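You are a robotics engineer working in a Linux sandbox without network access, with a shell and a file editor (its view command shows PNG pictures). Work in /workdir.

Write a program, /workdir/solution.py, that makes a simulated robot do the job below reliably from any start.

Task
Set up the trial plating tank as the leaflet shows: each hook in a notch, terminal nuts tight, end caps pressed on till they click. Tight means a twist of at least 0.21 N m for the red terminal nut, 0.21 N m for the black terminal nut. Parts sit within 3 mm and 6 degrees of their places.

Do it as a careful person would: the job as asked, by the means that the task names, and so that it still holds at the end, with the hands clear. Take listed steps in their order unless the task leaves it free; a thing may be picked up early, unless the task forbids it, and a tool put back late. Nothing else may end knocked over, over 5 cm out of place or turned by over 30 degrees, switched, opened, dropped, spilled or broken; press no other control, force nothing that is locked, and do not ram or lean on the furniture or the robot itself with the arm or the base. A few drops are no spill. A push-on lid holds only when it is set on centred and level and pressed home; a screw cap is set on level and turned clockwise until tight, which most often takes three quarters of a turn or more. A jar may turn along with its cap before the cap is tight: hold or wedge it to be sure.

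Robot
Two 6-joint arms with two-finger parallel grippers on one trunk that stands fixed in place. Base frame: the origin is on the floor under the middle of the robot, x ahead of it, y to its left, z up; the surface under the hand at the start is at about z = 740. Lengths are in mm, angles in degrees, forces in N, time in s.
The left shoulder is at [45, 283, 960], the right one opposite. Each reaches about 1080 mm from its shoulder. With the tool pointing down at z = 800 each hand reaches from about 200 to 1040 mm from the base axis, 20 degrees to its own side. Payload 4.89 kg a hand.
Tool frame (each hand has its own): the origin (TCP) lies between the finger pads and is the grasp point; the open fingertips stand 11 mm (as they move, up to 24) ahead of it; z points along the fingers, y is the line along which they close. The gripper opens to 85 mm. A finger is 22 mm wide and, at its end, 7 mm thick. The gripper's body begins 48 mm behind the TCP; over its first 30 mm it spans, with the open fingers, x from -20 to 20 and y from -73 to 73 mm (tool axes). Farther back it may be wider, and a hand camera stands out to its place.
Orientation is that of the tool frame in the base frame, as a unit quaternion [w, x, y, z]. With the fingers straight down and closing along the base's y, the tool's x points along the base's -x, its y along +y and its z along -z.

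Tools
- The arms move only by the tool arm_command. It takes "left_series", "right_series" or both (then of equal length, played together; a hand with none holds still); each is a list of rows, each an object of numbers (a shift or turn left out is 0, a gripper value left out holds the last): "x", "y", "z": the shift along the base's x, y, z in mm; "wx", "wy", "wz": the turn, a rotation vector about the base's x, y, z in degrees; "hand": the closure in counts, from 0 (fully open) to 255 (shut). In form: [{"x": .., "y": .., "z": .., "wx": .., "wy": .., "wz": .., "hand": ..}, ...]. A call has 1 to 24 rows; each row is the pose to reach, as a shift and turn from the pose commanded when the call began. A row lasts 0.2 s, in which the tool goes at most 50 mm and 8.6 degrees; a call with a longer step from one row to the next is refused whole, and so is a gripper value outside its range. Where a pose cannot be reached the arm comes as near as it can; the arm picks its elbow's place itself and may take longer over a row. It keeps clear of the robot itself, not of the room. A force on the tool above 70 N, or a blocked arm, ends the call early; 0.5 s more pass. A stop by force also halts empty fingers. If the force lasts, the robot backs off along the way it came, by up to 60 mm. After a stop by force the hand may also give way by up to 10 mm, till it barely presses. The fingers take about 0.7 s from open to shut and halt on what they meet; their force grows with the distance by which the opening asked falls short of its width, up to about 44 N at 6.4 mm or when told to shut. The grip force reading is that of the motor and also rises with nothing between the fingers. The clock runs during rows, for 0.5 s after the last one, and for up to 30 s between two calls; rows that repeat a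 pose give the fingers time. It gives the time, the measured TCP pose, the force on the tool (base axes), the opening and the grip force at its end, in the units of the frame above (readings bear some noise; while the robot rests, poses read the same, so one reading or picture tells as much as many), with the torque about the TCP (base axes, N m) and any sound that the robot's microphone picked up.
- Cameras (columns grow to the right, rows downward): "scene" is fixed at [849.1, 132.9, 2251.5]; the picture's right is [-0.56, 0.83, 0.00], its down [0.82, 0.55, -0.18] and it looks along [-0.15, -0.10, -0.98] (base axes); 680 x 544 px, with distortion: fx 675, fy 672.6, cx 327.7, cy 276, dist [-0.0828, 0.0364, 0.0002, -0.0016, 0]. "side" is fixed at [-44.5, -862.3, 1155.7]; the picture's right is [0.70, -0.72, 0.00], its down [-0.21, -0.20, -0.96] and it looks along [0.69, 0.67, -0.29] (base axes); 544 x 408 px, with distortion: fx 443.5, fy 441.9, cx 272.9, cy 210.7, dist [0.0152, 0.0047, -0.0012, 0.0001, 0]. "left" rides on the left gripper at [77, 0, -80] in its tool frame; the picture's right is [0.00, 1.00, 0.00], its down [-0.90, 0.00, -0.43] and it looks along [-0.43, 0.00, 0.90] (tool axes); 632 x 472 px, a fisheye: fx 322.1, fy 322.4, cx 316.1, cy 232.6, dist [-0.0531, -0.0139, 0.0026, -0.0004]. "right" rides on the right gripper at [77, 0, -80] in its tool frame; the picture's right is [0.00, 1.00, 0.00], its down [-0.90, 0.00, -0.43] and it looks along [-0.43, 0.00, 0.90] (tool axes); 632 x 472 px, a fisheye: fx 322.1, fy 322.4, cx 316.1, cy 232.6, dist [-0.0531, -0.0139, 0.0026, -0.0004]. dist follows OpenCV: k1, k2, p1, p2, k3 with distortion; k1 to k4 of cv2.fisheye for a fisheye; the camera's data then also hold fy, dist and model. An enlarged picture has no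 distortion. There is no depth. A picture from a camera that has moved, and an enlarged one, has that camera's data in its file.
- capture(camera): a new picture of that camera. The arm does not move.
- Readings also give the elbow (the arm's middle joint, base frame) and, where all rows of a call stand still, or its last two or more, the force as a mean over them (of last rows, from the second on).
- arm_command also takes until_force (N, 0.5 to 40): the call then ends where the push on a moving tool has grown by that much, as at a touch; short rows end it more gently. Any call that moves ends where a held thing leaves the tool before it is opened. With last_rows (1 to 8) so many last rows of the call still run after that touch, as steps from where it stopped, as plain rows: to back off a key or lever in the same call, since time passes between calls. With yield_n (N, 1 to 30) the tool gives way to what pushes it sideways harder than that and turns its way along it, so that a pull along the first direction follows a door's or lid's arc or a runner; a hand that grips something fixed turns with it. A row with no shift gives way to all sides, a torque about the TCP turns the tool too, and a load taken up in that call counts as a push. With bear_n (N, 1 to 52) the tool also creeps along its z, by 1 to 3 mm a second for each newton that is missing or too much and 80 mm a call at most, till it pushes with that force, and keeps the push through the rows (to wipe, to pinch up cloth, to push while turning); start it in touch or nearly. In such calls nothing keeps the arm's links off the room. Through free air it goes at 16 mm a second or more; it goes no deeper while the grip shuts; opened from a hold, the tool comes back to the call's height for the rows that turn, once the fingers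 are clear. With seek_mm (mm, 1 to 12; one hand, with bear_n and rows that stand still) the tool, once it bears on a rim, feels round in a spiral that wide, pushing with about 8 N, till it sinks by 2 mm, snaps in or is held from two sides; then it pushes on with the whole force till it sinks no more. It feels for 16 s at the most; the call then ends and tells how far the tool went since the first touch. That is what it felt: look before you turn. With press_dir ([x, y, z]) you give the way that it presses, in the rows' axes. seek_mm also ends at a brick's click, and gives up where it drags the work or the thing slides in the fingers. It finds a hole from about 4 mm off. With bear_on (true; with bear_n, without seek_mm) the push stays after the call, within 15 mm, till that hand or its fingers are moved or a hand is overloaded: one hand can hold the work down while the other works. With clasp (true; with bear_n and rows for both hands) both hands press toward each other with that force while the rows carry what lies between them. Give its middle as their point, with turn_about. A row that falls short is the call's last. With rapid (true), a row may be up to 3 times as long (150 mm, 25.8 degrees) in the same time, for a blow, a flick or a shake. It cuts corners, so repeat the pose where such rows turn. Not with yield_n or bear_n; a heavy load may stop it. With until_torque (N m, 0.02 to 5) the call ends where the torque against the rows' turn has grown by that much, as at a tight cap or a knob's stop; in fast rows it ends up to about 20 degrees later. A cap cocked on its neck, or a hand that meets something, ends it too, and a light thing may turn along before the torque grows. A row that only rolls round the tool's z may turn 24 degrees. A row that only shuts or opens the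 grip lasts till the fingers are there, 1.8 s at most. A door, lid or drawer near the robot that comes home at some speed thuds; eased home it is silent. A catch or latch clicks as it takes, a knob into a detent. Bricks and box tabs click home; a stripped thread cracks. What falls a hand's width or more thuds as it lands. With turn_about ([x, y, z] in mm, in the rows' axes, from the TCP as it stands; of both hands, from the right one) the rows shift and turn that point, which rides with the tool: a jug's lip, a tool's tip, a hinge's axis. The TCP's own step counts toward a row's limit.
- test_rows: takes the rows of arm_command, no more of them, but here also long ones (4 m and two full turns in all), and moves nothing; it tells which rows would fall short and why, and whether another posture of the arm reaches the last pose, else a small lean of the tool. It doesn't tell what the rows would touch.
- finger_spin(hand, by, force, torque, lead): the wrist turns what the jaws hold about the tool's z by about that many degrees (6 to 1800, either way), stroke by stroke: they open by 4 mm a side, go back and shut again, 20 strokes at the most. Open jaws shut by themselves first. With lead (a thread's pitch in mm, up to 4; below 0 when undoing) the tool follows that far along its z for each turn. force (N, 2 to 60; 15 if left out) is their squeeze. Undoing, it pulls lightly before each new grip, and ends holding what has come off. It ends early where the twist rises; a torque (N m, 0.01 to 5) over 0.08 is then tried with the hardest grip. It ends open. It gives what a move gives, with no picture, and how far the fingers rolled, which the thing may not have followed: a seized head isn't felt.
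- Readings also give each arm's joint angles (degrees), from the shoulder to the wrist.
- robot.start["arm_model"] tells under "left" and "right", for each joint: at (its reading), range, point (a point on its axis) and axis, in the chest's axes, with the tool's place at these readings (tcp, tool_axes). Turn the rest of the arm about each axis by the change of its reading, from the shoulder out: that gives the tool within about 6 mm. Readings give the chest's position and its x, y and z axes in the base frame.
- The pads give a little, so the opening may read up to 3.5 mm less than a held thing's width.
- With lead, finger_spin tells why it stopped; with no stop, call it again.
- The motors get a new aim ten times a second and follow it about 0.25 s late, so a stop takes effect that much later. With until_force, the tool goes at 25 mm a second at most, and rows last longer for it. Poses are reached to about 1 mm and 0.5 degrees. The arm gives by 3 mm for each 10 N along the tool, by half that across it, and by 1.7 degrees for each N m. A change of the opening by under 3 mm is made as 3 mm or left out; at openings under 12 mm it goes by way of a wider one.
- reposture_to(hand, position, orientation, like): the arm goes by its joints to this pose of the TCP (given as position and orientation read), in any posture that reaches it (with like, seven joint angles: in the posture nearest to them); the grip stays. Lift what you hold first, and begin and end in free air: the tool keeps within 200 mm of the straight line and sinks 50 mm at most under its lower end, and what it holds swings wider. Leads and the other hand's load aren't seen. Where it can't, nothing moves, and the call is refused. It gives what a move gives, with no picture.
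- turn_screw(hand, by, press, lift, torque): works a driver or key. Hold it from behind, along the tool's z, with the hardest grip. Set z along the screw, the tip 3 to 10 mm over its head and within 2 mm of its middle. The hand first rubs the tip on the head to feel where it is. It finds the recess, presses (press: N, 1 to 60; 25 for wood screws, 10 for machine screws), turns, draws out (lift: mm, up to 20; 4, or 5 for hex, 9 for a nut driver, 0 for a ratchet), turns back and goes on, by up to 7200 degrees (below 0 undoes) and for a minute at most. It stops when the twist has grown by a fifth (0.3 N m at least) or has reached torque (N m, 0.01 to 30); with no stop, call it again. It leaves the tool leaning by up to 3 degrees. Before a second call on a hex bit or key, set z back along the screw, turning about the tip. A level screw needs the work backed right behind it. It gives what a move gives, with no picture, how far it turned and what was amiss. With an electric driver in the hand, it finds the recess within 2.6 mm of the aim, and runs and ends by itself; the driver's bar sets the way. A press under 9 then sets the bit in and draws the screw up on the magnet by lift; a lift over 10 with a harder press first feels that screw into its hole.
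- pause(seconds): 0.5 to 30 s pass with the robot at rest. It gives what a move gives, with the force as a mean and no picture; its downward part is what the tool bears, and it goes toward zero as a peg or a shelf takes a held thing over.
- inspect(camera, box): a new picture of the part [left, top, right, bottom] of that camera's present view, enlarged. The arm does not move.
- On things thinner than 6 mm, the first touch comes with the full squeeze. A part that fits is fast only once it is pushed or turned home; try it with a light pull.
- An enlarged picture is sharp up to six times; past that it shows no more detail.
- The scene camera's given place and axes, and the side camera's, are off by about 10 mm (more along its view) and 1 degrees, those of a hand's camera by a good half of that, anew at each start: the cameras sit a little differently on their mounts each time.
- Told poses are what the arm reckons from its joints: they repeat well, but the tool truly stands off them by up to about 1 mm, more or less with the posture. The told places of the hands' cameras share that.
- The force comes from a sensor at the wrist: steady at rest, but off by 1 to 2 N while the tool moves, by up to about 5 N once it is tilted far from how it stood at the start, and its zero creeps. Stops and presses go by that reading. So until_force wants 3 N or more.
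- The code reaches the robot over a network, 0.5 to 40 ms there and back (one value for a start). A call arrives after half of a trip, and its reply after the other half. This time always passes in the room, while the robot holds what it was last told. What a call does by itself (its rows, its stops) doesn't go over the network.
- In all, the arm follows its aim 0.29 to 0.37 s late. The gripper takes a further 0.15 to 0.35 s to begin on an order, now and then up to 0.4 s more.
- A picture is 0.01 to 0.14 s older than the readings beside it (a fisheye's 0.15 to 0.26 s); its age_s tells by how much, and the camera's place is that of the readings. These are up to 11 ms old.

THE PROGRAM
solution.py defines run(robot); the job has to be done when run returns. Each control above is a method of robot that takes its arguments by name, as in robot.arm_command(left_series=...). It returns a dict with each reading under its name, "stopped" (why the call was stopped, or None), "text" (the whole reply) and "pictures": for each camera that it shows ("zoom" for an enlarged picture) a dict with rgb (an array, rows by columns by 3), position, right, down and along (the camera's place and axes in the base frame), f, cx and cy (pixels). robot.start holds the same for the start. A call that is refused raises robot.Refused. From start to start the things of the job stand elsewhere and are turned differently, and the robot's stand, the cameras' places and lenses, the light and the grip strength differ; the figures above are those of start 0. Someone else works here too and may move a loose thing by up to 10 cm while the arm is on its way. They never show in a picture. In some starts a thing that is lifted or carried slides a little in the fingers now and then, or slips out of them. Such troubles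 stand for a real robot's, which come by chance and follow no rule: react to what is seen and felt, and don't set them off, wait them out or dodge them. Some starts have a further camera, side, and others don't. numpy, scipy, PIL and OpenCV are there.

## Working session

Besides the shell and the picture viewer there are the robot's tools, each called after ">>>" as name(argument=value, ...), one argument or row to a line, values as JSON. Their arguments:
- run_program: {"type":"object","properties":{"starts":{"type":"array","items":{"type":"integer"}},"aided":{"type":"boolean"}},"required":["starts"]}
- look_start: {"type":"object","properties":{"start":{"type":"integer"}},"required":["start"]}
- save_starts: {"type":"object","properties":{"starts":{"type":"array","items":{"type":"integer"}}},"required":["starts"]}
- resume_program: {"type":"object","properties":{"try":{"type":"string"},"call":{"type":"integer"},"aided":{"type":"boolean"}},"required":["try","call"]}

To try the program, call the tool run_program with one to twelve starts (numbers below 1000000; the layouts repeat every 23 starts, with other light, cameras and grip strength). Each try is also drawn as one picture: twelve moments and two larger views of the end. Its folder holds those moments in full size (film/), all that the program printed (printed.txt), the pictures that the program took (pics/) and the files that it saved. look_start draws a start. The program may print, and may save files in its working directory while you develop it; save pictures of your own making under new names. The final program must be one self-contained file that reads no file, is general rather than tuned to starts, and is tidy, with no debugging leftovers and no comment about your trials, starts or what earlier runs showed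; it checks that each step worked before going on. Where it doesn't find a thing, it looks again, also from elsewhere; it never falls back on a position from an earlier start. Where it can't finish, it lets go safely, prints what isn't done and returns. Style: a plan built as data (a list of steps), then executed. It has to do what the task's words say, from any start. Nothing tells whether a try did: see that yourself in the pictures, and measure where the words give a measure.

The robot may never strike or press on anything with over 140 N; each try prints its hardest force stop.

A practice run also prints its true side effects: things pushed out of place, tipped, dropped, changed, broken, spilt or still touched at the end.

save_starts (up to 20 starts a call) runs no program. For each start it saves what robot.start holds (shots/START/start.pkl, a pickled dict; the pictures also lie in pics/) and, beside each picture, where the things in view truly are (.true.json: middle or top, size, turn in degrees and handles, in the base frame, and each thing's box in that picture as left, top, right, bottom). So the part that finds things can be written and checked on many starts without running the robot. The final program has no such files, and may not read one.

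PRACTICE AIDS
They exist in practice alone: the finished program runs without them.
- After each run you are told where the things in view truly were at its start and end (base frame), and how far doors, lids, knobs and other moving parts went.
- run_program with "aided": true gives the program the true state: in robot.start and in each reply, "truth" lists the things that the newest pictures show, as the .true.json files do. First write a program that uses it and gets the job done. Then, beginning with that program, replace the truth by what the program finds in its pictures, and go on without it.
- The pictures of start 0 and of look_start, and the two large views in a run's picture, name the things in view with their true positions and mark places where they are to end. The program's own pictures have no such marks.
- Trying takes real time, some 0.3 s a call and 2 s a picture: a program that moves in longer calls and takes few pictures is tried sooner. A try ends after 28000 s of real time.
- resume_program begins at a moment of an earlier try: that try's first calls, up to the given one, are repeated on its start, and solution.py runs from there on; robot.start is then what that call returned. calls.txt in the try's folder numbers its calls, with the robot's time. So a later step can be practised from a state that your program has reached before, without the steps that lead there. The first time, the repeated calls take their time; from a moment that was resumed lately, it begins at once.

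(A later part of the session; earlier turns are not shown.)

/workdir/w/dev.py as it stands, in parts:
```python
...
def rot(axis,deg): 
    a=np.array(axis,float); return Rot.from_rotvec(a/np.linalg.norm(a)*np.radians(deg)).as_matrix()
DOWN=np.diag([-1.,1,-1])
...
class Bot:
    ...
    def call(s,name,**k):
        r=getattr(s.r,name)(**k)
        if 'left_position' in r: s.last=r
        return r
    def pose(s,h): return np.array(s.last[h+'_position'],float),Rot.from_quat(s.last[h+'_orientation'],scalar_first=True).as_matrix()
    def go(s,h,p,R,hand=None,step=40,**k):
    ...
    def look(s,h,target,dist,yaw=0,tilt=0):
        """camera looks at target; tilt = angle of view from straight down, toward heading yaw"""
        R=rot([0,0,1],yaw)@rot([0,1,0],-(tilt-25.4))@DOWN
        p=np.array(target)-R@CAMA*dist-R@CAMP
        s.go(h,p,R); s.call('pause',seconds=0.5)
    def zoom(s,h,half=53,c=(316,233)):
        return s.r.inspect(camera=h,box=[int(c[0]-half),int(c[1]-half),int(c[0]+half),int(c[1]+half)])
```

View /workdir/w/a.png

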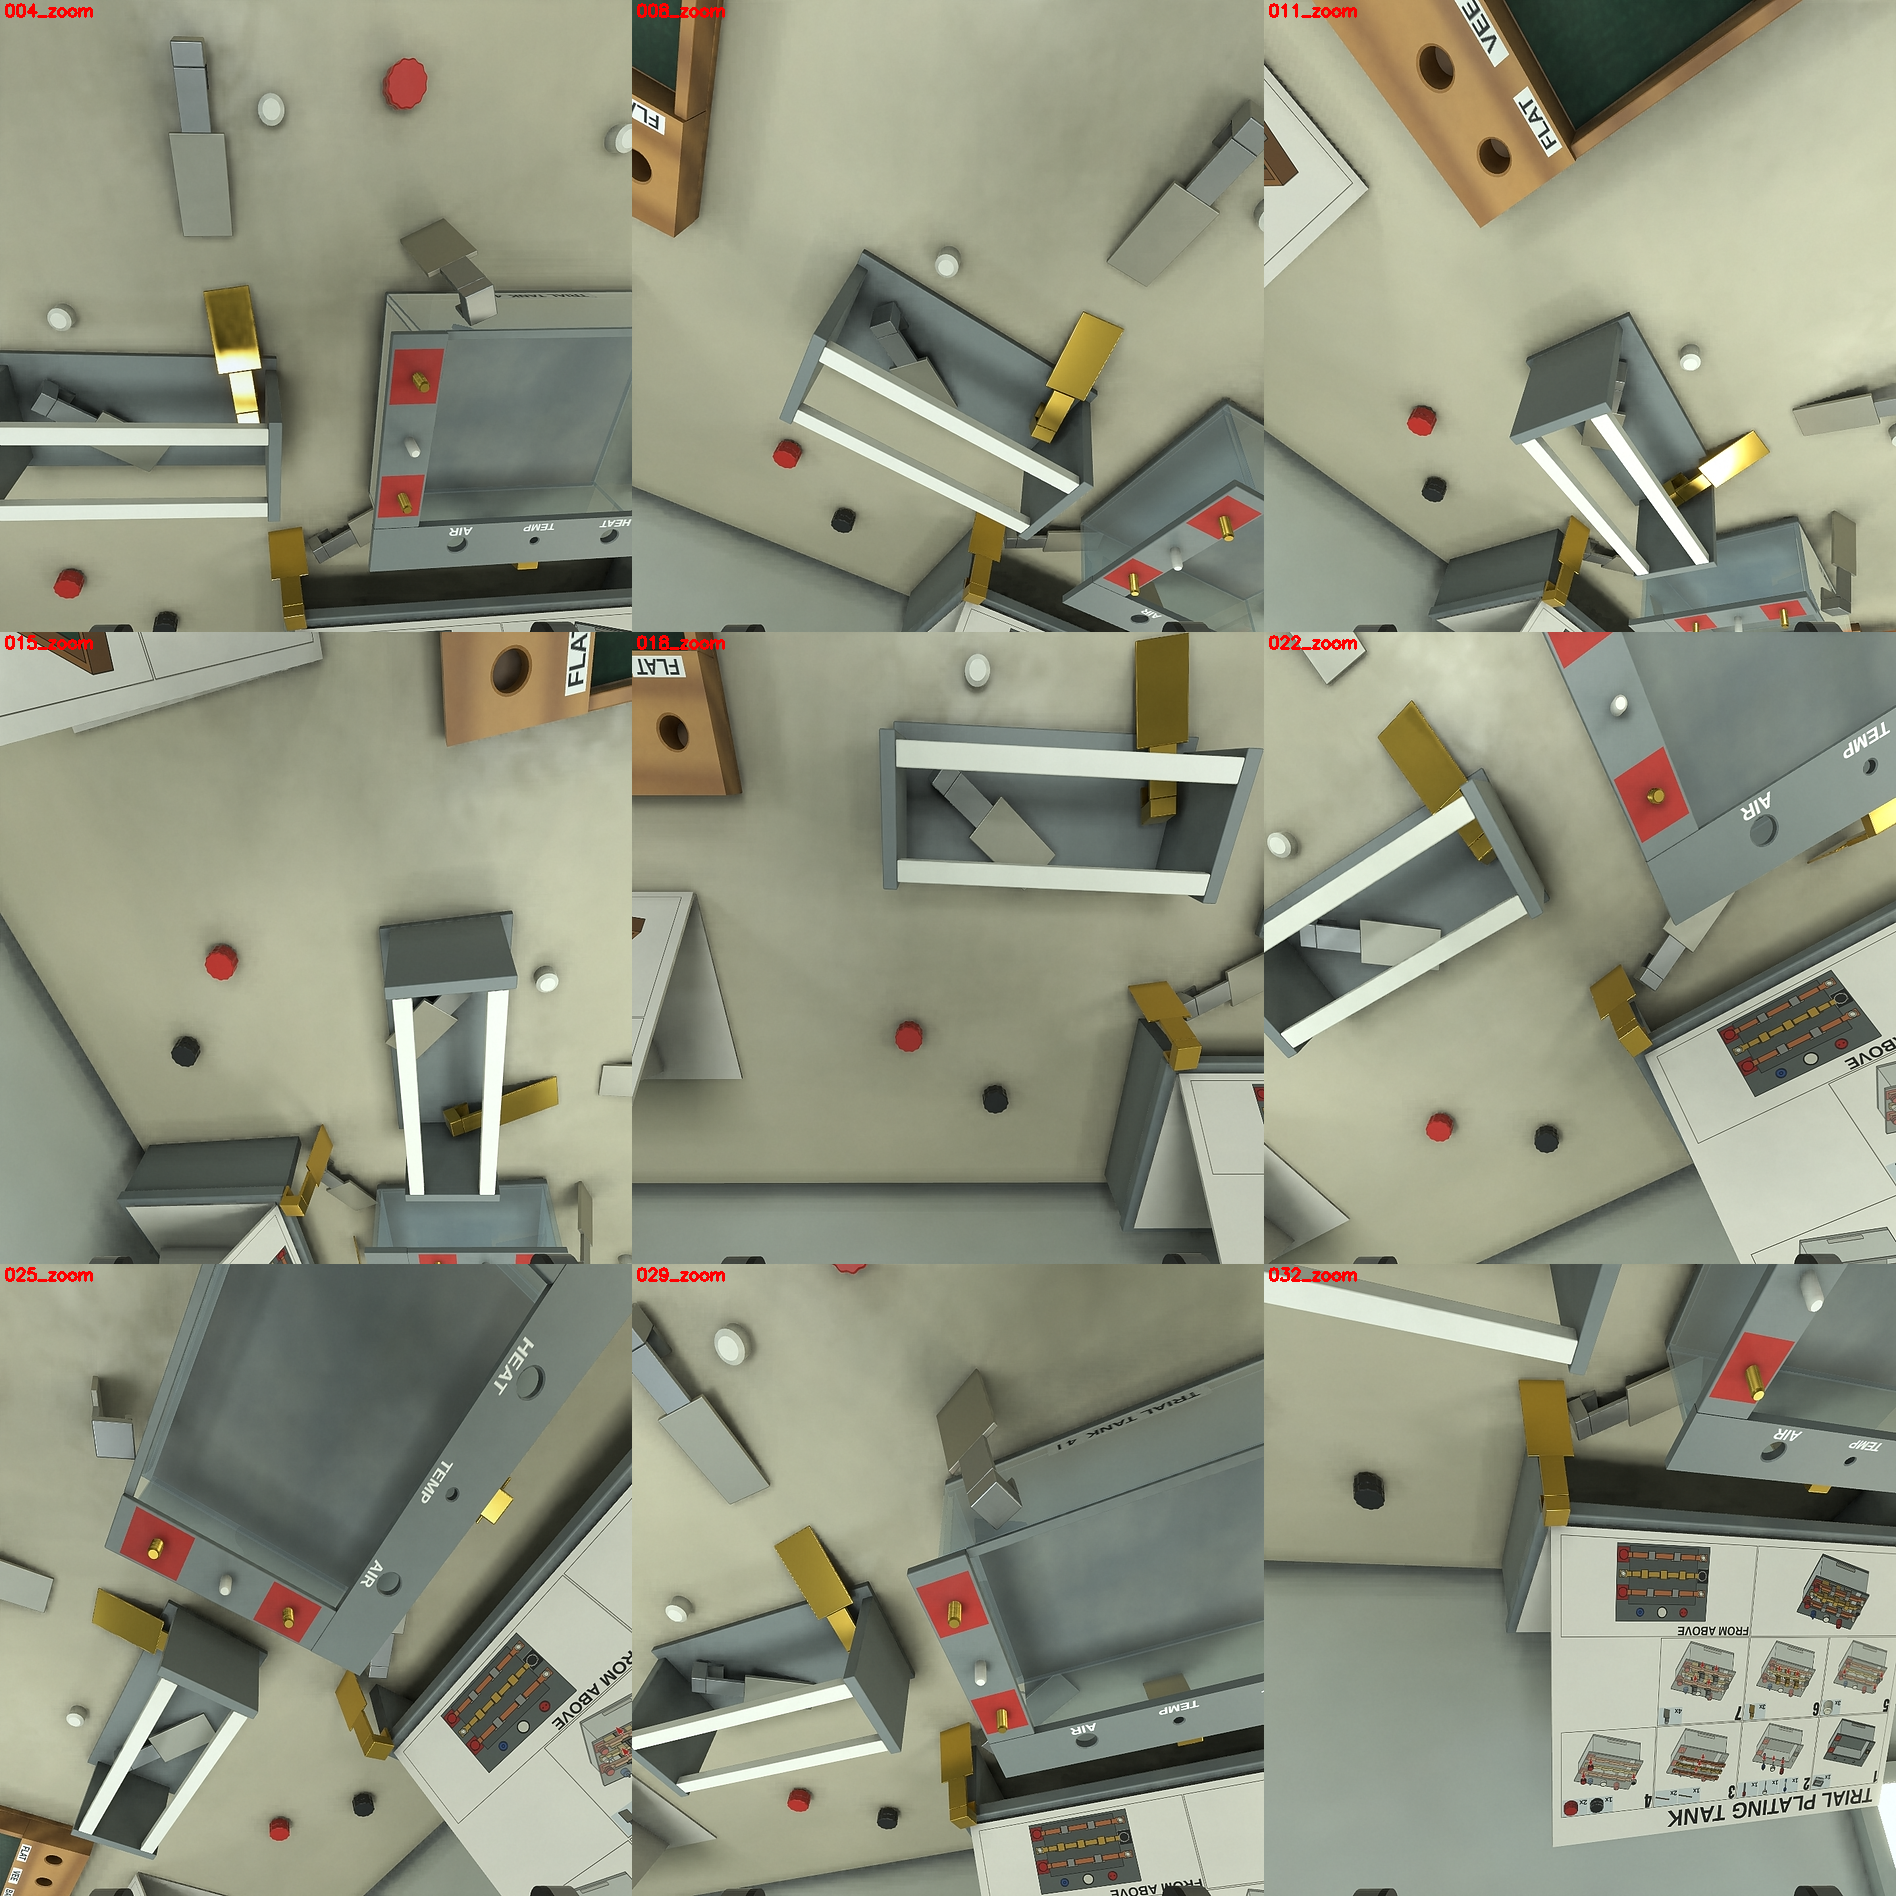

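```bash
cd /workdir; cat > w/ba.py <<'E'
import numpy as np, cv2, json, glob, pickle, sys, time
from scipy.spatial.transform import Rotation as Rot
from scipy.optimize import least_squares
import scipy.sparse as sp
def ortho(M):
    u,_,v=np.linalg.svd(M); return u@v
class V: pass
def load(d,hands=None):
    out=[]
    meta=pickle.load(open(d+'/views.pkl','rb'))
    for f,m in zip(sorted(glob.glob(d+'/pics/*zoom.png')),meta):
        j=json.load(open(f[:-3]+'json')); v=V(); v.im=cv2.imread(f); v.hand=m[0]; v.q=m[2]; v.tool=m[1]
        v.R=ortho(np.array([j['right'],j['down'],j['along']])); v.C=np.array(j['position']); v.f=j['f']; v.c=np.array([j['cx'],j['cy']])
        out.append(v)
    return out
def feats(v):
    K=np.array([[v.f,0,v.c[0]],[0,v.f,v.c[1]],[0,0,1]])
    d=v.R.T@np.linalg.inv(K)@[316,316,1]; t=(780-v.C[2])/d[2]; P=v.C+t*d
    s=np.linalg.norm(P-v.C)/v.f*0.8
    A=np.array([[0,s,P[0]-450*s],[s,0,P[1]-450*s],[0,0,780]])-np.outer(v.C,[0,0,1])
    H=K@v.R@A
    g=cv2.cvtColor(v.im,cv2.COLOR_BGR2GRAY)
    w=cv2.warpPerspective(g,H,(900,900),flags=cv2.INTER_LINEAR|cv2.WARP_INVERSE_MAP,borderMode=cv2.BORDER_REPLICATE)
    m=np.zeros_like(g); m[6:-24,6:-6]=255
    m=cv2.warpPerspective(m,H,(900,900),flags=cv2.WARP_INVERSE_MAP)
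    sift=cv2.SIFT_create(contrastThreshold=0.012,enable_precise_upscale=True)
    kp=sift.detect(w,m); seen=set(); k2=[]
    for k in kp:
        if k.pt in seen or k.size>14: continue
        seen.add(k.pt); k.angle=0; k2.append(k)
    kp,de=sift.compute(w,k2)
    p=cv2.perspectiveTransform(np.array([k.pt for k in kp])[None],H)[0]
    v.x=(p-v.c)/v.f; v.de=np.sqrt(de/de.sum(1,keepdims=True))
def match(vs):
    M=[]
    for i,a in enumerate(vs):
        for j,b in enumerate(vs[:i]):
            ra=np.c_[a.x,np.ones(len(a.x))]@a.R; rb=np.c_[b.x,np.ones(len(b.x))]@b.R
            ra/=np.linalg.norm(ra,axis=1)[:,None]; rb/=np.linalg.norm(rb,axis=1)[:,None]
            t=b.C-a.C; n=np.cross(ra,t); n/=np.linalg.norm(n,axis=1)[:,None]
            S=a.de@b.de.T; S[np.abs(n@rb.T)>0.04]=0
            k=S.argmax(1); ok=(S.argmax(0)[k]==np.arange(len(k)))
            s=np.sort(S,1); ok&=(s[:,-1]>0.9)&((1-s[:,-1])<0.55*(1-s[:,-2]))
            for p in np.nonzero(ok)[0]:
                q=k[p]; u=np.linalg.lstsq(np.c_[ra[p],-rb[q]],t,rcond=None)[0]; X=a.C+u[0]*ra[p]
                if u.min()>100 and 715<X[2]<1300 and ra[p]@rb[q]<0.995: M.append((i,p,j,q))
    return np.array(M)
def cams(vs,x):
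    Rs,Cs=[],[]
    for i,v in enumerate(vs):
        h=x[0:6] if v.hand=='right' else x[6:12]; e=x[12+6*i:18+6*i]
        Rs.append(Rot.from_rotvec(h[:3]+e[:3]).as_matrix()@v.R); Cs.append(v.C+v.R.T@(h[3:]+e[3:]))
    return np.array(Rs),np.array(Cs)
def solve(vs,M,sr=0.04,st=0.4):
    xa=np.array([np.r_[vs[i].x[p],1] for i,p,j,q in M]); xb=np.array([np.r_[vs[j].x[q],1] for i,p,j,q in M])
    def epi(x):
        R,C=cams(vs,x); ra=np.einsum('ni,nij->nj',xa,R[M[:,0]]); rb=np.einsum('ni,nij->nj',xb,R[M[:,2]]); t=C[M[:,2]]-C[M[:,0]]
        na=np.cross(ra,t); nb=np.cross(rb,t)
        return (na*rb).sum(1)/np.sqrt((na**2).sum(1)+(nb**2).sum(1))*520
    n=12+6*len(vs); x=np.zeros(n)
    sig=np.r_[np.tile([0.012]*3+[6]*3,2),np.tile([np.radians(sr)]*3+[st]*3,len(vs))]
    for sc in (8,4,2,1,0.6,0.4,0.4,0.4):
        r=epi(x); J=np.stack([(epi(x+np.eye(n)[k]*sig[k]*1e-3)-r)/1e-3 for k in range(n)],1)
        w=1/(1+(r/sc)**2)**2/max(sc,0.5)**2
        H=J.T@(J*w[:,None])+np.eye(n); x=x-sig*np.linalg.solve(H,J.T@(w*r)+x/sig)
    r=epi(x); return x,r,np.sqrt(np.diag(np.linalg.inv(H)))*sig
if __name__=='__main__':
    np.set_printoptions(precision=2,suppress=True,linewidth=150)
    for d in sys.argv[1:]:
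        t=time.time(); vs=load(d)
        for v in vs: feats(v)
        M=match(vs)
        for sr,st in ((0.002,0.02),(0.05,0.5)):
            x,r,sd=solve(vs,M,sr,st); U=np.array([57.3]*3+[1]*3)
            print(d,len(M),'inl',(abs(r)<1).sum(),'med',np.median(abs(r)),time.time()-t)
            print(' R',x[:6]*U,sd[:6]*U,'\n L',x[6:12]*U,sd[6:12]*U)
        print((x[12:].reshape(-1,6)*U).std(0))
        R,C=cams(vs,x); pickle.dump((x,R,C),open(d+'/ba.pkl','wb'))
E
python3 w/ba.py runs/006_start{0,1,6,17}; python3 - <<'E'
import pickle,numpy as np
from scipy.spatial.transform import Rotation as Rot
np.set_printoptions(precision=3,suppress=True,linewidth=150)
for s in (0,1,6,17):
    st=pickle.load(open(f'shots/{s}/start.pkl','rb'))
    for h in('right','left'):
        R=Rot.from_quat(st[h+'_orientation'],scalar_first=True).as_matrix(); p=st['pictures'][h]
        print(s,h,R.T@(p['position']-st[h+'_position']),R.T@p['along'],R.T@p['right'],p['f'],p['cx'],p['cy'],st[h+'_position'],st['chest position'])
E
```

```text
runs/006_start0 2588 inl 1904 med 0.3408960701097944 5.152590990066528
 R [ 0.07  0.03  0.17 -3.16  2.71  6.3 ] [0.03 0.03 0.02 0.23 0.25 0.14] 
 L [ 0.45 -0.09 -0.72  0.23 -1.89 -6.43] [0.04 0.04 0.02 0.34 0.31 0.19]
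runs/006_start0 2588 inl 1914 med 0.22035557002511075 5.6765148639678955
 R [ 0.15  0.03  0.17 -3.32  2.28  6.02] [0.06 0.05 0.05 0.51 0.61 0.66] 
 L [ 0.46 -0.1  -0.71  0.13 -1.48 -6.97] [0.06 0.05 0.05 0.52 0.62 0.68]
[0.02 0.01 0.01 0.09 0.2  0.19]
runs/006_start1 3454 inl 2551 med 0.2975042000704723 5.428953647613525
 R [-0.43 -0.59  0.29 -4.85  0.53 -4.39] [0.03 0.02 0.01 0.2  0.21 0.1 ] 
 L [-0.22 -1.09 -0.15 -2.27  3.23 -8.57] [0.03 0.03 0.02 0.28 0.28 0.21]
runs/006_start1 3454 inl 2635 med 0.21008929944649907 6.056752920150757
 R [-0.35 -0.58  0.33 -4.82 -0.03 -4.95] [0.05 0.05 0.05 0.46 0.55 0.66] 
 L [-0.09 -1.04 -0.24 -1.86  2.06 -8.27] [0.05 0.05 0.05 0.5  0.59 0.67]
[0.01 0.02 0.01 0.17 0.12 0.17]
runs/006_start6 2201 inl 1412 med 0.5202309954861328 5.098656177520752
 R [ 0.3  -0.01  0.42 -0.24 -0.71  2.86] [0.04 0.03 0.02 0.26 0.33 0.16] 
 L [ 0.48 -0.32 -0.52 -2.59 -0.39 -4.79] [0.04 0.03 0.02 0.33 0.34 0.21]
runs/006_start6 2201 inl 1420 med 0.4619808519395554 5.601494073867798
 R [ 0.3  -0.03  0.45 -0.51 -0.45  2.8 ] [0.05 0.05 0.05 0.53 0.64 0.71] 
 L [ 0.52 -0.36 -0.55 -2.85 -0.56 -4.95] [0.05 0.06 0.05 0.6  0.66 0.72]
[0.01 0.01 0.01 0.09 0.1  0.13]
runs/006_start17 3141 inl 2534 med 0.2346067950162148 6.695888519287109
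 R [-0.69 -0.33 -0.17 -4.71 -3.97  1.13] [0.03 0.02 0.02 0.2  0.23 0.13] 
 L [ 0.26  0.34  0.15 -3.54 -2.23 -1.45] [0.03 0.02 0.01 0.18 0.24 0.1 ]
runs/006_start17 3141 inl 2546 med 0.13842354164526963 7.360585451126099
 R [-0.58 -0.22 -0.23 -3.96 -4.4   0.24] [0.05 0.05 0.05 0.48 0.55 0.67] 
 L [ 0.26  0.37  0.19 -3.46 -2.19 -1.05] [0.05 0.05 0.05 0.49 0.58 0.65]
[0.01 0.01 0.01 0.15 0.14 0.12]
0 right [ 76.9     1.559 -79.597] [-0.429  0.003  0.903] [ 0.002  1.    -0.003] 322.1 316.1 232.6 [523.6, -199.0, 1119.1] [0.1, 0.0, 959.9]
0 left [ 77.3   0.7 -80.3] [-0.429  0.004  0.903] [ 0.002  1.    -0.003] 322.1 316.1 232.6 [508.2, 236.0, 1104.2] [0.1, 0.0, 959.9]
1 right [ 76.      0.052 -80.   ] [-0.431 -0.     0.903] [-0.  1.  0.] 322.1 316.1 232.6 [596.3, -356.7, 1032.7] [0.2, 0.0, 960.1]
1 left [ 76.361   0.4   -80.347] [-0.431  0.     0.902] [ 0.  1. -0.] 322.1 316.1 232.6 [522.0, 203.3, 1122.7] [0.2, 0.0, 960.1]
6 right [ 75.84   -0.392 -79.853] [-0.43   0.     0.903] [0.002 1.    0.001] 322.1 316.1 232.6 [552.2, -94.0, 1040.5] [0.1, -0.1, 959.7]
6 left [ 76.5   0.  -80.1] [-0.431  0.     0.902] [0.002 1.    0.   ] 322.1 316.1 232.6 [623.4, 428.2, 1114.2] [0.1, -0.1, 959.7]
17 right [ 75.74    0.9   -80.052] [-0.429  0.001  0.903] [-0.     1.    -0.001] 322.1 316.1 232.6 [553.3, -92.2, 1056.2] [0.1, 0.1, 960.0]
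17 left [ 77.    0.4 -80.3] [-0.431  0.     0.902] [ 0.  1. -0.] 322.1 316.1 232.6 [623.0, 410.5, 1027.1] [0.1, 0.1, 960.0]
```

```bash
cd /workdir; python3 - <<'E'
import sys; sys.path.insert(0,'w')
from ba import *
np.set_printoptions(precision=2,suppress=True,linewidth=150)
for s in (0,1):
    vs=load(f'runs/006_start{s}')
    for v in vs:
        p,R=v.tool
        N=np.array([[0,1,0],[-0.9026,0,-0.4305],[-0.4305,0,0.9026]])
        print(v.hand,R.T@(v.C-p),np.degrees(Rot.from_matrix(v.R@R@N.T).as_rotvec()),v.q)
E
```

```text
right [ 76.97   1.29 -79.52] [-0.06 -0.15 -0.09] [9.3, -6.8, 0.0, 100.8, 103.7, 85.4, 8.8]
right [ 76.46   1.51 -79.97] [-0.04 -0.1  -0.17] [-13.3, -31.4, 0.0, 126.6, 118.5, 82.5, -40.2]
right [ 76.08   0.47 -79.63] [ 0.02 -0.15 -0.18] [-49.3, -17.6, 0.0, 113.1, 95.7, 63.0, -108.0]
right [ 75.98   0.33 -79.21] [ 0.2  -0.08  0.04] [-29.4, 6.8, 0.0, 85.1, 95.6, 70.9, -107.3]
right [ 76.97   1.25 -79.9 ] [-0.18 -0.17 -0.02] [-9.1, 11.5, 0.0, 74.1, 95.2, 88.6, -9.4]
right [ 77.54   0.87 -79.88] [-0.15 -0.22 -0.03] [9.4, 20.1, 0.0, 62.7, 90.5, 92.6, 38.8]
right [ 78.01   0.44 -79.98] [-0.23 -0.14 -0.04] [29.5, 22.9, 0.0, 60.1, 87.6, 106.1, 88.5]
right [ 77.78   0.85 -80.04] [-0.2  -0.25 -0.03] [36.4, 2.8, 0.0, 98.3, 113.0, 111.9, 54.3]
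right [ 77.09   1.28 -79.55] [-0.09 -0.14 -0.2 ] [-10.8, -19.0, 0.0, 127.7, 155.6, 64.4, -11.2]
left [ 77.12   0.18 -80.47] [-0.09 -0.16  0.02] [11.5, -5.9, 0.0, 99.8, 102.6, 91.8, 11.3]
left [ 77.2    0.34 -80.09] [-0.09 -0.16 -0.07] [-13.4, -31.2, 0.0, 126.4, 118.1, 82.3, -40.4]
left [ 76.95  -0.1  -80.35] [-0.23  0.07  0.01] [-50.4, -16.4, 0.0, 111.0, 90.2, 60.8, -110.6]
left [ 77.37  -0.35 -80.65] [-0.2   0.07  0.09] [-30.8, 7.5, 0.0, 83.0, 90.4, 66.6, -109.8]
left [ 77.21   0.36 -80.37] [-0.02 -0.14 -0.03] [-10.7, 11.3, 0.0, 74.3, 94.2, 82.9, -11.0]
left [ 77.18   0.32 -80.48] [ 0.   -0.26 -0.04] [9.4, 19.8, 0.0, 63.3, 91.3, 92.7, 38.8]
left [ 76.76   0.56 -80.38] [ 0.17 -0.14 -0.12] [29.3, 23.2, 0.0, 59.7, 87.0, 105.6, 88.4]
left [ 76.55   0.48 -80.66] [-0.04 -0.09 -0.14] [36.6, 2.6, 0.0, 98.6, 113.4, 112.1, 54.6]
left [ 76.83   0.18 -80.64] [-0.16 -0.21 -0.16] [7.3, -11.8, 0.0, 123.2, 162.0, 78.3, 0.8]
right [ 75.89  -0.09 -79.45] [0.09 0.02 0.08] [9.5, -6.9, 0.0, 100.9, 103.8, 85.7, 9.0]
right [ 76.15  -0.61 -79.05] [ 0.07 -0.03  0.02] [-13.5, -31.5, 0.0, 126.7, 118.4, 82.2, -40.5]
right [ 76.25  -1.29 -79.16] [-0.01 -0.1   0.03] [-49.3, -17.6, 0.0, 113.1, 95.8, 63.1, -107.8]
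right [ 76.74  -1.32 -79.49] [-0.04 -0.1   0.03] [-29.3, 7.0, 0.0, 84.9, 95.4, 70.8, -107.5]
right [ 75.61   0.02 -79.62] [-0.03  0.03  0.02] [-9.3, 11.7, 0.0, 73.8, 94.6, 88.3, -9.4]
right [ 76.13   0.98 -79.35] [ 0.02  0.06 -0.05] [9.5, 19.9, 0.0, 63.3, 91.4, 92.9, 39.1]
right [ 76.31   0.8  -79.56] [-0.02 -0.07 -0.04] [29.3, 23.2, 0.0, 59.7, 87.0, 105.6, 87.8]
right [ 75.96   0.49 -79.21] [ 0.01  0.03 -0.06] [36.3, 2.6, 0.0, 98.7, 113.5, 111.6, 54.6]
right [ 76.31  -0.43 -78.79] [-0. -0. -0.] [-10.5, -19.2, 0.0, 127.9, 156.1, 65.1, -10.6]
left [ 76.58   0.26 -80.46] [ 0.05 -0.01  0.05] [11.6, -6.0, 0.0, 99.8, 102.7, 92.0, 11.6]
left [ 76.54   0.49 -80.36] [ 0.02 -0.08 -0.01] [-13.2, -31.3, 0.0, 126.5, 118.4, 82.5, -40.4]
left [ 76.81   0.88 -79.88] [ 0.05  0.05 -0.05] [-50.5, -16.3, 0.0, 111.0, 90.1, 60.9, -110.6]
left [ 76.98   0.88 -80.25] [-0.02  0.04 -0.04] [-30.9, 7.4, 0.0, 83.1, 90.3, 66.4, -110.0]
left [ 76.35   0.49 -80.56] [ 0.03  0.01 -0.  ] [-10.6, 11.6, 0.0, 73.8, 93.7, 83.2, -10.9]
left [ 76.31   0.07 -80.12] [ 0.1   0.01 -0.04] [9.4, 19.9, 0.0, 63.1, 91.0, 92.6, 38.9]
left [ 76.23  -0.08 -80.3 ] [ 0.08 -0.03 -0.01] [29.5, 23.1, 0.0, 59.9, 87.3, 106.0, 88.0]
left [ 76.25  -0.   -80.03] [ 0.04 -0.06 -0.02] [36.3, 2.7, 0.0, 98.5, 113.2, 111.7, 54.7]
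left [ 76.4    0.43 -80.08] [-0.03  0.07 -0.04] [7.7, -11.7, 0.0, 123.3, 162.5, 79.1, 1.4]
```

```bash
cd /workdir; cat > w/lines.py <<'E'
from ba import *
def segs(v):
    lab=cv2.cvtColor(cv2.GaussianBlur(v.im,(0,0),0.6),cv2.COLOR_BGR2LAB)
    lsd=cv2.createLineSegmentDetector(cv2.LSD_REFINE_STD,1.0,0.6,0.9)
    s=lsd.detect(lab[:,:,0])[0].reshape(-1,2,2)
    s=s[np.linalg.norm(s[:,0]-s[:,1],axis=1)>9]
    v.s=s; r=np.concatenate([(s-v.c)/v.f,np.ones((len(s),2,1))],2)@v.R
    v.rays=r/np.linalg.norm(r,axis=2,keepdims=True); n=np.cross(r[:,0],r[:,1]); v.n=n/np.linalg.norm(n,axis=1)[:,None]
def recon(vs,zmax=1300,tol=0.9):
    out=[]
    for i,a in enumerate(vs):
        cand=[]
        for j,b in enumerate(vs):
            if j==i: continue
            t=b.C-a.C
            d=(b.n@t)[None,None,:]/(a.rays@b.n.T+1e-12)   # seg,2,segb
            z=a.C[2]+d*a.rays[:,:,2:]
            ok=((d>80)&(z>734)&(z<zmax)).all(1)&(np.abs(a.n@b.n.T)<0.992)
            p,q=np.nonzero(ok); D=d[p,:,q]; X=a.C+D[:,:,None]*a.rays[p]
            Y=X-b.C; Y/=np.linalg.norm(Y,axis=2,keepdims=True)
            e=b.rays[q,1]-b.rays[q,0]; u=((Y-b.rays[q,:1])*e[:,None]).sum(2)/(e*e).sum(1)[:,None]
            lo,hi=u.min(1),u.max(1); ov=np.minimum(hi,1)-np.maximum(lo,0)
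            k=(ov>0.5*np.minimum(hi-lo,1))&(ov>0.2*np.maximum(hi-lo,1))
            cand.append(np.c_[p[k],np.full(k.sum(),j),q[k],D[k],(b.n[q[k]][:,None]*a.rays[p[k]]).sum(2)])
        c=np.concatenate(cand); c=c[np.argsort(c[:,0],kind='stable')]
        for g in np.split(c,np.nonzero(np.diff(c[:,0]))[0]+1):
            if len(g)<2: continue
            err=np.abs((g[:,None,3:5]-g[None,:,3:5])*g[None,:,5:7]).max(2)
            w=np.maximum(0,1-(err/tol)**2)
            st=np.r_[0,np.nonzero(np.diff(g[:,1]))[0]+1]
            sc=np.maximum.reduceat(w,st,axis=1).sum(1); k=sc.argmax()
            if sc[k]<2.3: continue
            W=w[k][:,None]*g[:,5:7]**2; D=(W*g[:,3:5]).sum(0)/W.sum(0)
            out.append((a.C+D[:,None]*a.rays[int(g[0,0])],sc[k],i))
    return out
def loadcal(d):
    vs=load(d); x,R,C=pickle.load(open(d+'/ba.pkl','rb'))
    for v,r,c in zip(vs,R,C): v.R=r; v.C=c
    return vs
if __name__=='__main__':
    d=sys.argv[1]; vs=loadcal(d); t=time.time()
    for v in vs: segs(v)
    print([len(v.s) for v in vs],time.time()-t); L=recon(vs); print(len(L),time.time()-t)
    pickle.dump(L,open(d+'/lines.pkl','wb'))
    im=np.full((1000,1800,3),255,np.uint8)
    for X,s,i in L:
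        c=cv2.applyColorMap(np.uint8([[np.clip((X[:,2].mean()-735)/160*255,0,255)]]),cv2.COLORMAP_TURBO)[0,0].tolist()
        p=np.c_[900-X[:,1],1200-X[:,0]]*16
        cv2.line(im,tuple(p[0].astype(int)),tuple(p[1].astype(int)),c,1,cv2.LINE_AA,4)
    cv2.imwrite('w/a.png',im)
E
python3 w/lines.py runs/006_start17
```

```text
[411, 394, 444, 409, 341, 437, 475, 500, 586, 513, 651, 690, 709, 743, 716, 640, 622, 608] 1.03944993019104
3537 13.462383508682251
```

View /workdir/w/a.png

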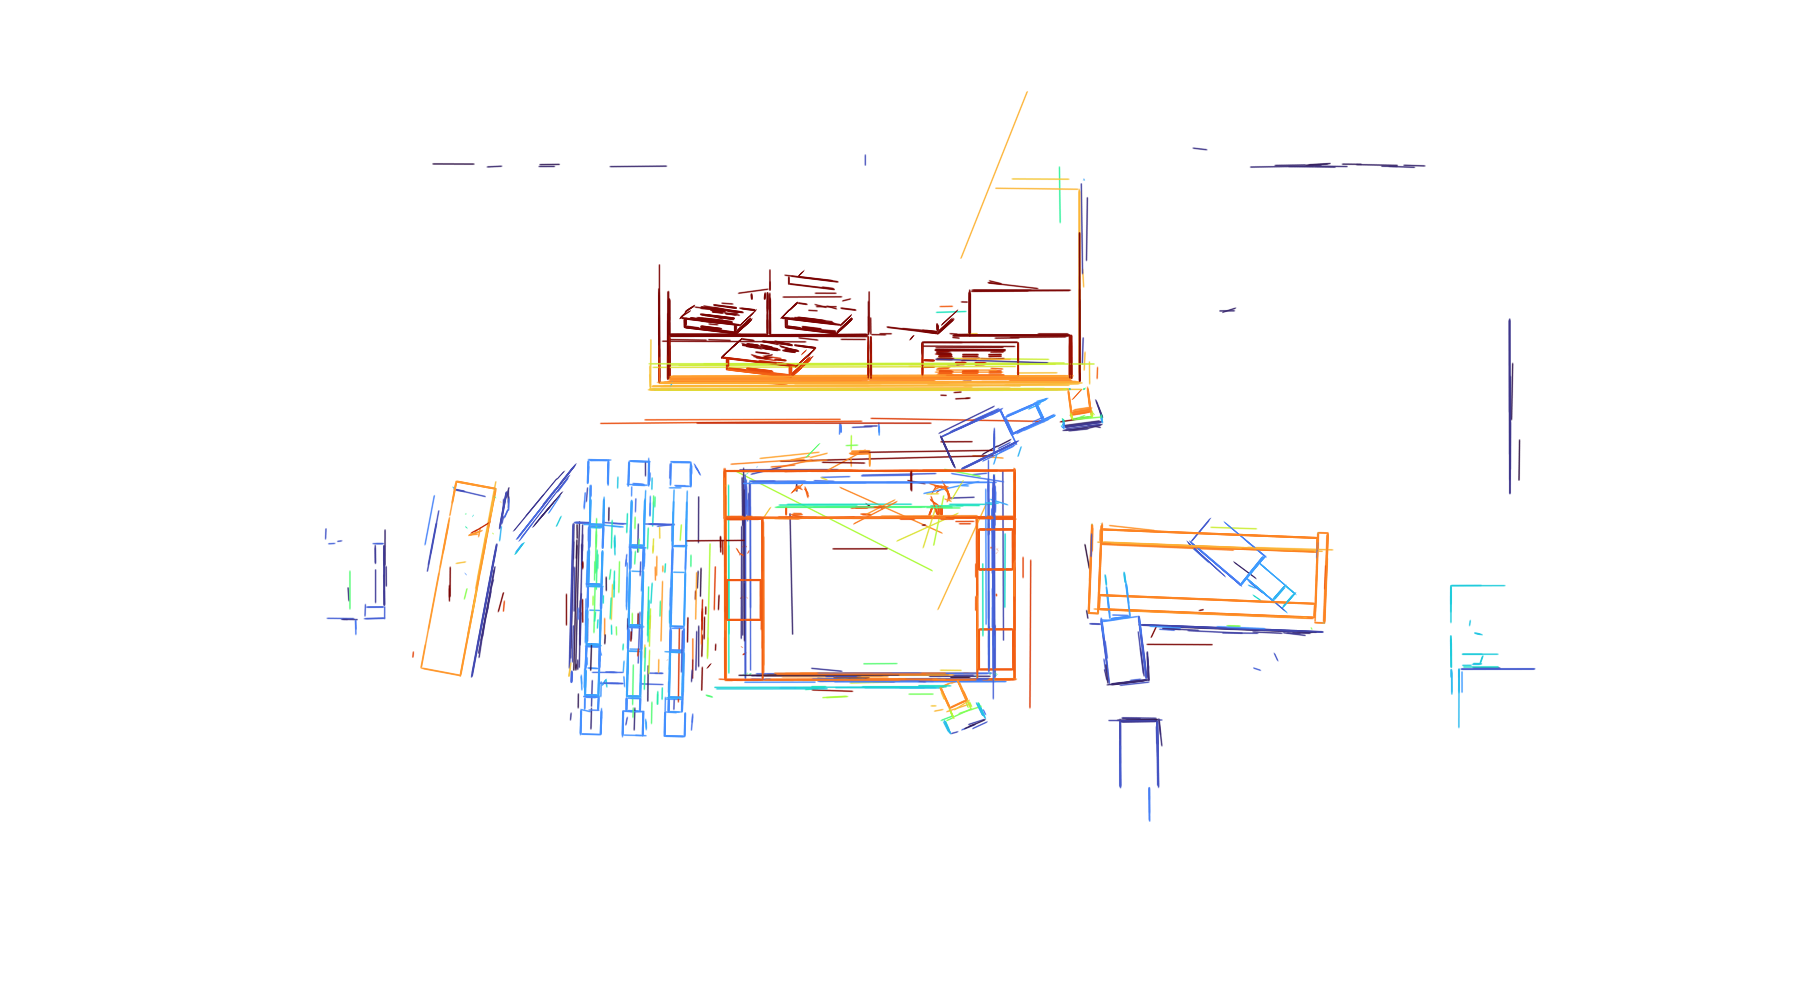

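```bash
cd /workdir; for s in 0 1 6; do python3 w/lines.py runs/006_start$s >/dev/null & done; wait; cat > w/dims.py <<'E'
import pickle,numpy as np,sys
def show(d,c,yaw,half,zr=(730,1400),minn=2,minlen=12):
    L=pickle.load(open(d+'/lines.pkl','rb')); X=np.array([l[0] for l in L])
    for it in range(3):
        a=np.radians(yaw); R=np.array([[np.cos(a),-np.sin(a),0],[np.sin(a),np.cos(a),0],[0,0,1]])
        Y=(X-[c[0],c[1],740])@R; Y=Y[((np.abs(Y[:,:,:2])<half).all((1,2)))&(Y[:,:,2].min(1)>zr[0]-740)&(Y[:,:,2].max(1)<zr[1]-740)]
        D=Y[:,1]-Y[:,0]; l=np.linalg.norm(D,axis=1); an=(np.degrees(np.arctan2(D[:,1],D[:,0]))+45)%90-45
        k=(abs(an)<(4,1,0.5)[it])&(l>40)&(abs(D[:,2])<2); yaw+=np.average(an[k],weights=l[k]**2)
    print('yaw',yaw)
    for ax in range(3):
        k=(abs(D[:,ax])/l>0.9995)&(l>minlen); Z=Y[k]; o=[i for i in range(3) if i!=ax]; m=Z.mean(1)[:,o]; used=np.zeros(len(m),bool); rows=[]
        while (~used).any():
            n=(np.linalg.norm(m[:,None]-m[None],axis=2)<0.9)&~used[None]&~used[:,None]; i=n.sum(1).argmax()
            if n[i].sum()>=minn: rows.append((*m[n[i]].mean(0),Z[n[i]][:,:,ax].min(),Z[n[i]][:,:,ax].max(),n[i].sum()))
            used|=n[i]
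        print('along','xyz'[ax],'; '.join('(%.1f,%.1f) %.0f..%.0f n%d'%r for r in sorted(rows)))
if __name__=='__main__':
    print('tank'); show('runs/006_start17',(625,30),-90,(152,110),minn=3)
    print('tank'); show('runs/006_start0',(613,-80),164,(152,110),minn=3)
    print('rack'); show('runs/006_start17',(627,-308),-92,(130,65))
    print('rack'); show('runs/006_start1',(700,-450),-90,(140,75))
    print('stand'); show('runs/006_start17',(622,441),-101,(35,110))
    print('stand'); show('runs/006_start1',(567,226),-80,(35,110))
    print('rest'); show('runs/006_start0',(654,157),4,(100,70),(730,756))
    print('shelf'); show('runs/006_start17',(900,30),0,(140,240),(730,860),minlen=40)
    print('shelf'); show('runs/006_start1',(930,-180),0,(140,280),(730,860),minlen=40)
E
python3 w/dims.py
```

```text
tank
yaw -89.89297027127029
along x (-106.2,22.3) -36..136 n3; (-105.3,18.0) 1..122 n3; (-104.6,116.6) -137..139 n7; (-104.1,118.8) -106..105 n8; (-104.1,123.1) -145..145 n11; (-104.0,114.4) -4..146 n8; (-103.6,12.2) -120..123 n6; (-102.2,-5.0) -37..99 n4; (-100.2,4.7) -107..103 n4; (-99.7,106.9) -109..83 n3; (-98.7,118.6) -103..55 n3; (-97.8,17.0) -54..121 n3; (-97.8,116.5) -96..106 n7; (-94.2,123.2) 108..142 n5; (-54.2,123.2) 108..142 n6; (-44.2,123.5) -145..-110 n8; (-4.3,123.4) -144..-109 n8; (5.8,123.3) 108..144 n11; (45.8,123.4) 108..143 n11; (56.3,125.3) -146..146 n6; (57.1,122.5) -144..140 n6; (57.6,115.5) -108..111 n20; (57.6,123.2) -147..145 n45; (58.5,121.5) -145..144 n4; (68.1,124.0) -15..-2 n3; (68.6,59.8) -93..82 n3; (92.7,23.1) -128..126 n5; (104.3,124.8) -130..-45 n3; (104.7,123.6) -146..145 n39
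along y (-145.8,115.7) -103..107 n7; (-145.4,122.9) -103..107 n19; (-144.5,114.7) -103..104 n3; (-143.5,123.5) -44..-4 n8; (-125.2,12.0) -103..101 n5; (-123.9,13.8) 61..96 n3; (-109.8,123.3) -44..-4 n9; (-108.0,123.0) -105..58 n12; (-107.0,117.8) -97..54 n3; (106.6,122.7) -103..58 n14; (106.7,115.1) -98..58 n7; (108.4,123.1) -94..46 n17; (118.1,14.1) -97..97 n8; (121.8,16.5) -52..66 n3; (122.5,13.6) -93..93 n6; (123.2,17.9) -95..-61 n3; (123.8,11.9) -103..100 n14; (142.5,123.4) -96..46 n16; (143.9,114.9) -104..107 n7; (144.2,122.8) -104..106 n23
along z (-120.4,-98.5) 7..100 n9; (-120.2,95.0) 20..56 n4; (119.2,-98.3) 0..99 n10; (120.8,27.6) 119..141 n4; (123.5,-104.3) 14..115 n7; (123.5,-98.6) 23..102 n3; (124.1,94.8) 44..102 n5; (124.3,-97.5) 22..103 n3
tank
yaw 163.7295332857311
along x (-109.6,-0.3) 28..109 n4; (-107.2,116.0) -94..0 n4; (-106.8,13.5) -101..51 n11; (-106.8,33.1) -49..50 n7; (-106.7,121.6) -143..146 n12; (-106.6,114.4) -144..145 n9; (-106.5,11.5) -125..125 n23; (-106.4,117.9) -106..106 n15; (-106.3,123.0) -142..145 n3; (-100.9,117.6) -104..108 n14; (-100.6,14.1) -119..-40 n4; (-100.0,116.2) -108..108 n15; (-99.9,17.8) -88..111 n3; (-96.7,122.8) 110..145 n7; (-56.6,122.5) 110..145 n8; (-46.5,123.0) -142..-108 n11; (-6.7,123.1) -141..-107 n10; (3.4,123.6) 111..144 n4; (43.3,123.8) 111..145 n4; (54.5,121.5) -142..-30 n7; (55.4,123.0) -142..112 n22; (92.0,14.2) -118..124 n14; (95.1,7.4) -96..53 n7; (96.6,14.2) -120..125 n13; (97.5,10.8) -123..126 n4; (98.4,-1.3) -97..61 n4; (100.9,19.7) -53..144 n4; (102.4,123.0) -143..146 n11; (102.8,115.6) -144..147 n8
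along y (-143.5,121.9) -106..99 n4; (-142.6,123.0) -105..104 n21; (-141.2,122.2) -46..-12 n5; (-140.5,124.4) -76..-23 n3; (-125.0,8.5) -106..71 n7; (-122.8,13.5) -100..70 n9; (-121.9,11.7) -101..70 n5; (-121.1,13.0) -99..94 n10; (-107.3,123.0) -47..-6 n10; (-105.7,121.8) -108..55 n13; (-105.3,115.2) -100..53 n7; (108.8,123.1) -106..6 n3; (108.8,120.0) -108..56 n3; (110.6,123.6) -96..43 n8; (122.9,7.7) -101..78 n6; (126.3,12.7) -106..98 n3; (144.5,124.1) -97..43 n9; (145.8,122.3) -108..94 n7; (146.0,115.6) -107..83 n3; (146.7,117.0) -105..102 n3
along z (-123.8,-30.6) 120..142 n5; (-123.8,-72.4) 120..143 n3; (-122.5,-106.6) 14..116 n3; (-122.3,-101.0) 13..99 n7; (-122.2,98.3) 16..90 n3; (-121.2,-27.0) 123..137 n3; (-119.4,-100.2) 16..67 n3; (-117.5,-100.8) 28..108 n7; (125.4,94.3) -5..66 n4; (126.0,-102.2) 18..59 n4
rack
yaw -92.2667840870984
along x (-54.7,-2.5) -42..106 n3; (-54.0,6.2) -68..117 n8; (-40.2,106.3) -106..106 n4; (-39.8,114.5) -108..108 n7; (-26.0,114.5) -109..108 n10; (25.8,115.0) -109..108 n7; (26.9,104.6) -112..113 n7; (39.8,114.8) -109..108 n10
along y (-118.2,114.6) -45..45 n9; (-108.4,114.5) -45..46 n15; (107.9,114.4) -44..45 n15; (117.8,114.4) -45..46 n8
along z (-118.6,-43.8) 28..113 n2; (-108.5,44.9) 17..79 n2; (107.8,44.8) 25..86 n2; (117.3,-44.6) 1..113 n5
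rack
yaw -87.9357848015057
along x (-64.1,114.5) -91..126 n5; (-63.5,104.8) -95..95 n6; (-49.9,114.3) -90..126 n8; (1.0,115.4) -91..125 n7; (3.7,103.5) -91..85 n2; (15.9,114.4) -90..126 n8
along y (-99.7,114.3) -70..21 n13; (-90.0,114.3) -68..21 n11
along z (-99.0,-68.9) 17..113 n4; (-90.1,-68.5) 10..113 n7; (136.1,-68.2) 12..30 n2
stand
yaw -100.72247833082413
along x (-95.2,110.5) -21..19 n2; (94.8,110.5) -22..19 n8
along y (-32.9,8.3) 1..63 n3; (-21.1,110.5) -95..94 n11; (18.8,102.5) -57..86 n8; (18.9,110.4) -96..94 n12; (30.2,7.2) -95..94 n13; (32.9,1.4) -70..18 n5
along z (-22.0,87.9) 1..64 n3; (-5.8,64.8) 38..78 n2; (5.1,5.6) 12..33 n2; (18.4,94.6) 3..111 n6; (19.5,86.5) 21..103 n4
stand
yaw -80.17983873024416
along x (-94.5,110.3) -21..20 n5; (95.4,110.0) -20..20 n6
along y (-34.3,1.9) -91..104 n6; (-31.6,7.5) -94..94 n4; (-20.5,103.2) -88..55 n5; (-20.1,110.3) -95..95 n11; (19.9,110.3) -95..95 n17; (31.0,6.5) -95..93 n6
along z (18.2,95.7) 4..99 n2; (19.0,-94.5) 24..111 n4; (19.0,-86.7) 22..100 n2
rest
yaw 3.5998110488776707
along x (-61.8,3.0) -81..23 n2; (-61.5,1.4) -76..88 n29; (-60.0,4.5) -74..71 n19; (-51.9,7.5) -9..27 n3; (-51.5,5.5) -71..6 n4; (-51.3,4.0) -11..51 n3; (-50.1,-1.5) -69..82 n5; (3.0,4.2) -69..65 n4; (5.3,6.3) -74..-35 n2; (16.4,4.8) -66..66 n4; (52.7,1.7) -49..63 n6; (55.3,3.9) -73..72 n5; (63.4,3.2) -72..68 n4
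along y (-86.0,13.0) -29..63 n9; (-75.2,14.9) -30..63 n5; (73.2,13.5) -61..64 n14; (84.3,14.4) 11..49 n3
along z 
shelf
yaw 0.08151788430655446
along x (-209.0,103.2) -76..111 n5
along y (-89.1,86.4) -197..216 n18; (-88.8,98.8) -211..222 n18; (-85.1,102.5) -208..219 n7; (-82.0,105.8) -209..213 n19; (-80.6,114.6) -205..203 n5; (-78.8,111.3) -200..201 n9; (-77.9,112.6) -201..201 n27; (-77.3,96.8) -202..74 n2; (-76.6,115.0) -148..-52 n8; (-75.8,109.1) -203..202 n6; (-75.0,117.3) -134..-66 n3; (-64.2,85.6) -185..200 n2
along z (-89.0,201.0) 24..85 n2; (-88.7,-213.7) 7..75 n2; (-88.7,215.9) 5..85 n5
shelf
yaw 0.025535045188513694
along x (221.8,103.2) -104..79 n3; (230.8,98.3) -118..85 n6; (230.9,87.0) -117..-55 n2
along y (-119.1,85.6) -205..228 n21; (-118.5,97.8) -209..231 n19; (-114.8,101.4) -207..225 n10; (-112.0,105.0) -200..223 n14; (-108.7,110.5) -191..212 n12; (-107.7,111.9) -190..212 n22; (-106.2,114.3) -137..-42 n9; (-88.2,73.4) -55..188 n2
along z (-119.7,211.1) -4..86 n7; (-119.2,225.7) 6..86 n10; (-118.4,-204.2) 7..86 n3
```

```bash
cd /workdir; cat > w/e3.py <<'E'
def run(robot):
    b=Bot(robot); t=time.time(); out=[]
    def snap(h,half,c=(316,233)):
        r=b.zoom(h,half,c); z=r['pictures']['zoom']; z.pop('rgb'); out.append((h,b.pose(h),b.last[h+'_joint angles'],z))
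    def shots(h,T,views,half,dist=230):
        for yaw,tilt in views:
            p,R=b.pose(h); b.go(h,p+[0,0,30],R)
            b.look(h,T,dist,yaw,tilt); snap(h,half)
    b.go('left',[450,450,1150],DOWN)
    Rt=rot([0,0,1],-93); c=np.array([621,-178,740])
    shots('right',c+Rt@[125,-25,130],[(0,0),(-60,35),(70,40),(0,45)],90,260)
    shots('right',c+Rt@[-125,-25,130],[(0,0),(-60,35),(70,40),(0,45)],90,260)
    shots('right',c+Rt@[0,80,123],[(0,10),(0,40),(-50,30),(50,30)],100,260)
    shots('right',[655,64,761],[(0,0),(70,40),(0,35),(100,25)],145,310)
    shots('right',[580,40,761],[(70,50),(0,20)],70,230)
    shots('right',[600,230,850],[(30,10),(70,50),(0,45)],100,250)
    shots('right',[442,-287,751],[(0,65),(60,60)],30,230)
    shots('right',[397,-133,751],[(60,60)],30,230)
    # the left gripper seen by the right camera
    b.go('right',[500,-300,1150],DOWN)
    b.go('left',[560,200,1050],DOWN)
    for op in (0,200):
        b.go('left',[560,200,1050],DOWN,hand=op); b.call('pause',seconds=1); print(b.last['left_opening'],b.pose('left'))
        for T,yaw,tilt,dist,half in (([560,200,1150],90,85,400,150),([560,200,1070],90,85,300,90)):
            b.look('right',T,dist,yaw,tilt); snap('right',half)
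    b.go('left',[560,200,1050],rot([0,0,1],-90)@DOWN); 
    for op in (200,0,120,255):
        b.go('left',[560,200,1050],rot([0,0,1],-90)@DOWN,hand=op); b.call('pause',seconds=1); print(b.last['left_opening'],b.pose('left'))
        for T,yaw,tilt,dist,half in (([560,200,1150],90,85,400,150),([560,200,1080],90,85,300,100))[op in(120,255):]:
            b.look('right',T,dist,yaw,tilt); snap('right',half)
    pickle.dump(out,open('views.pkl','wb'))
E
cat w/dev.py w/e3.py > solution.py
```

```text
(no output)
```

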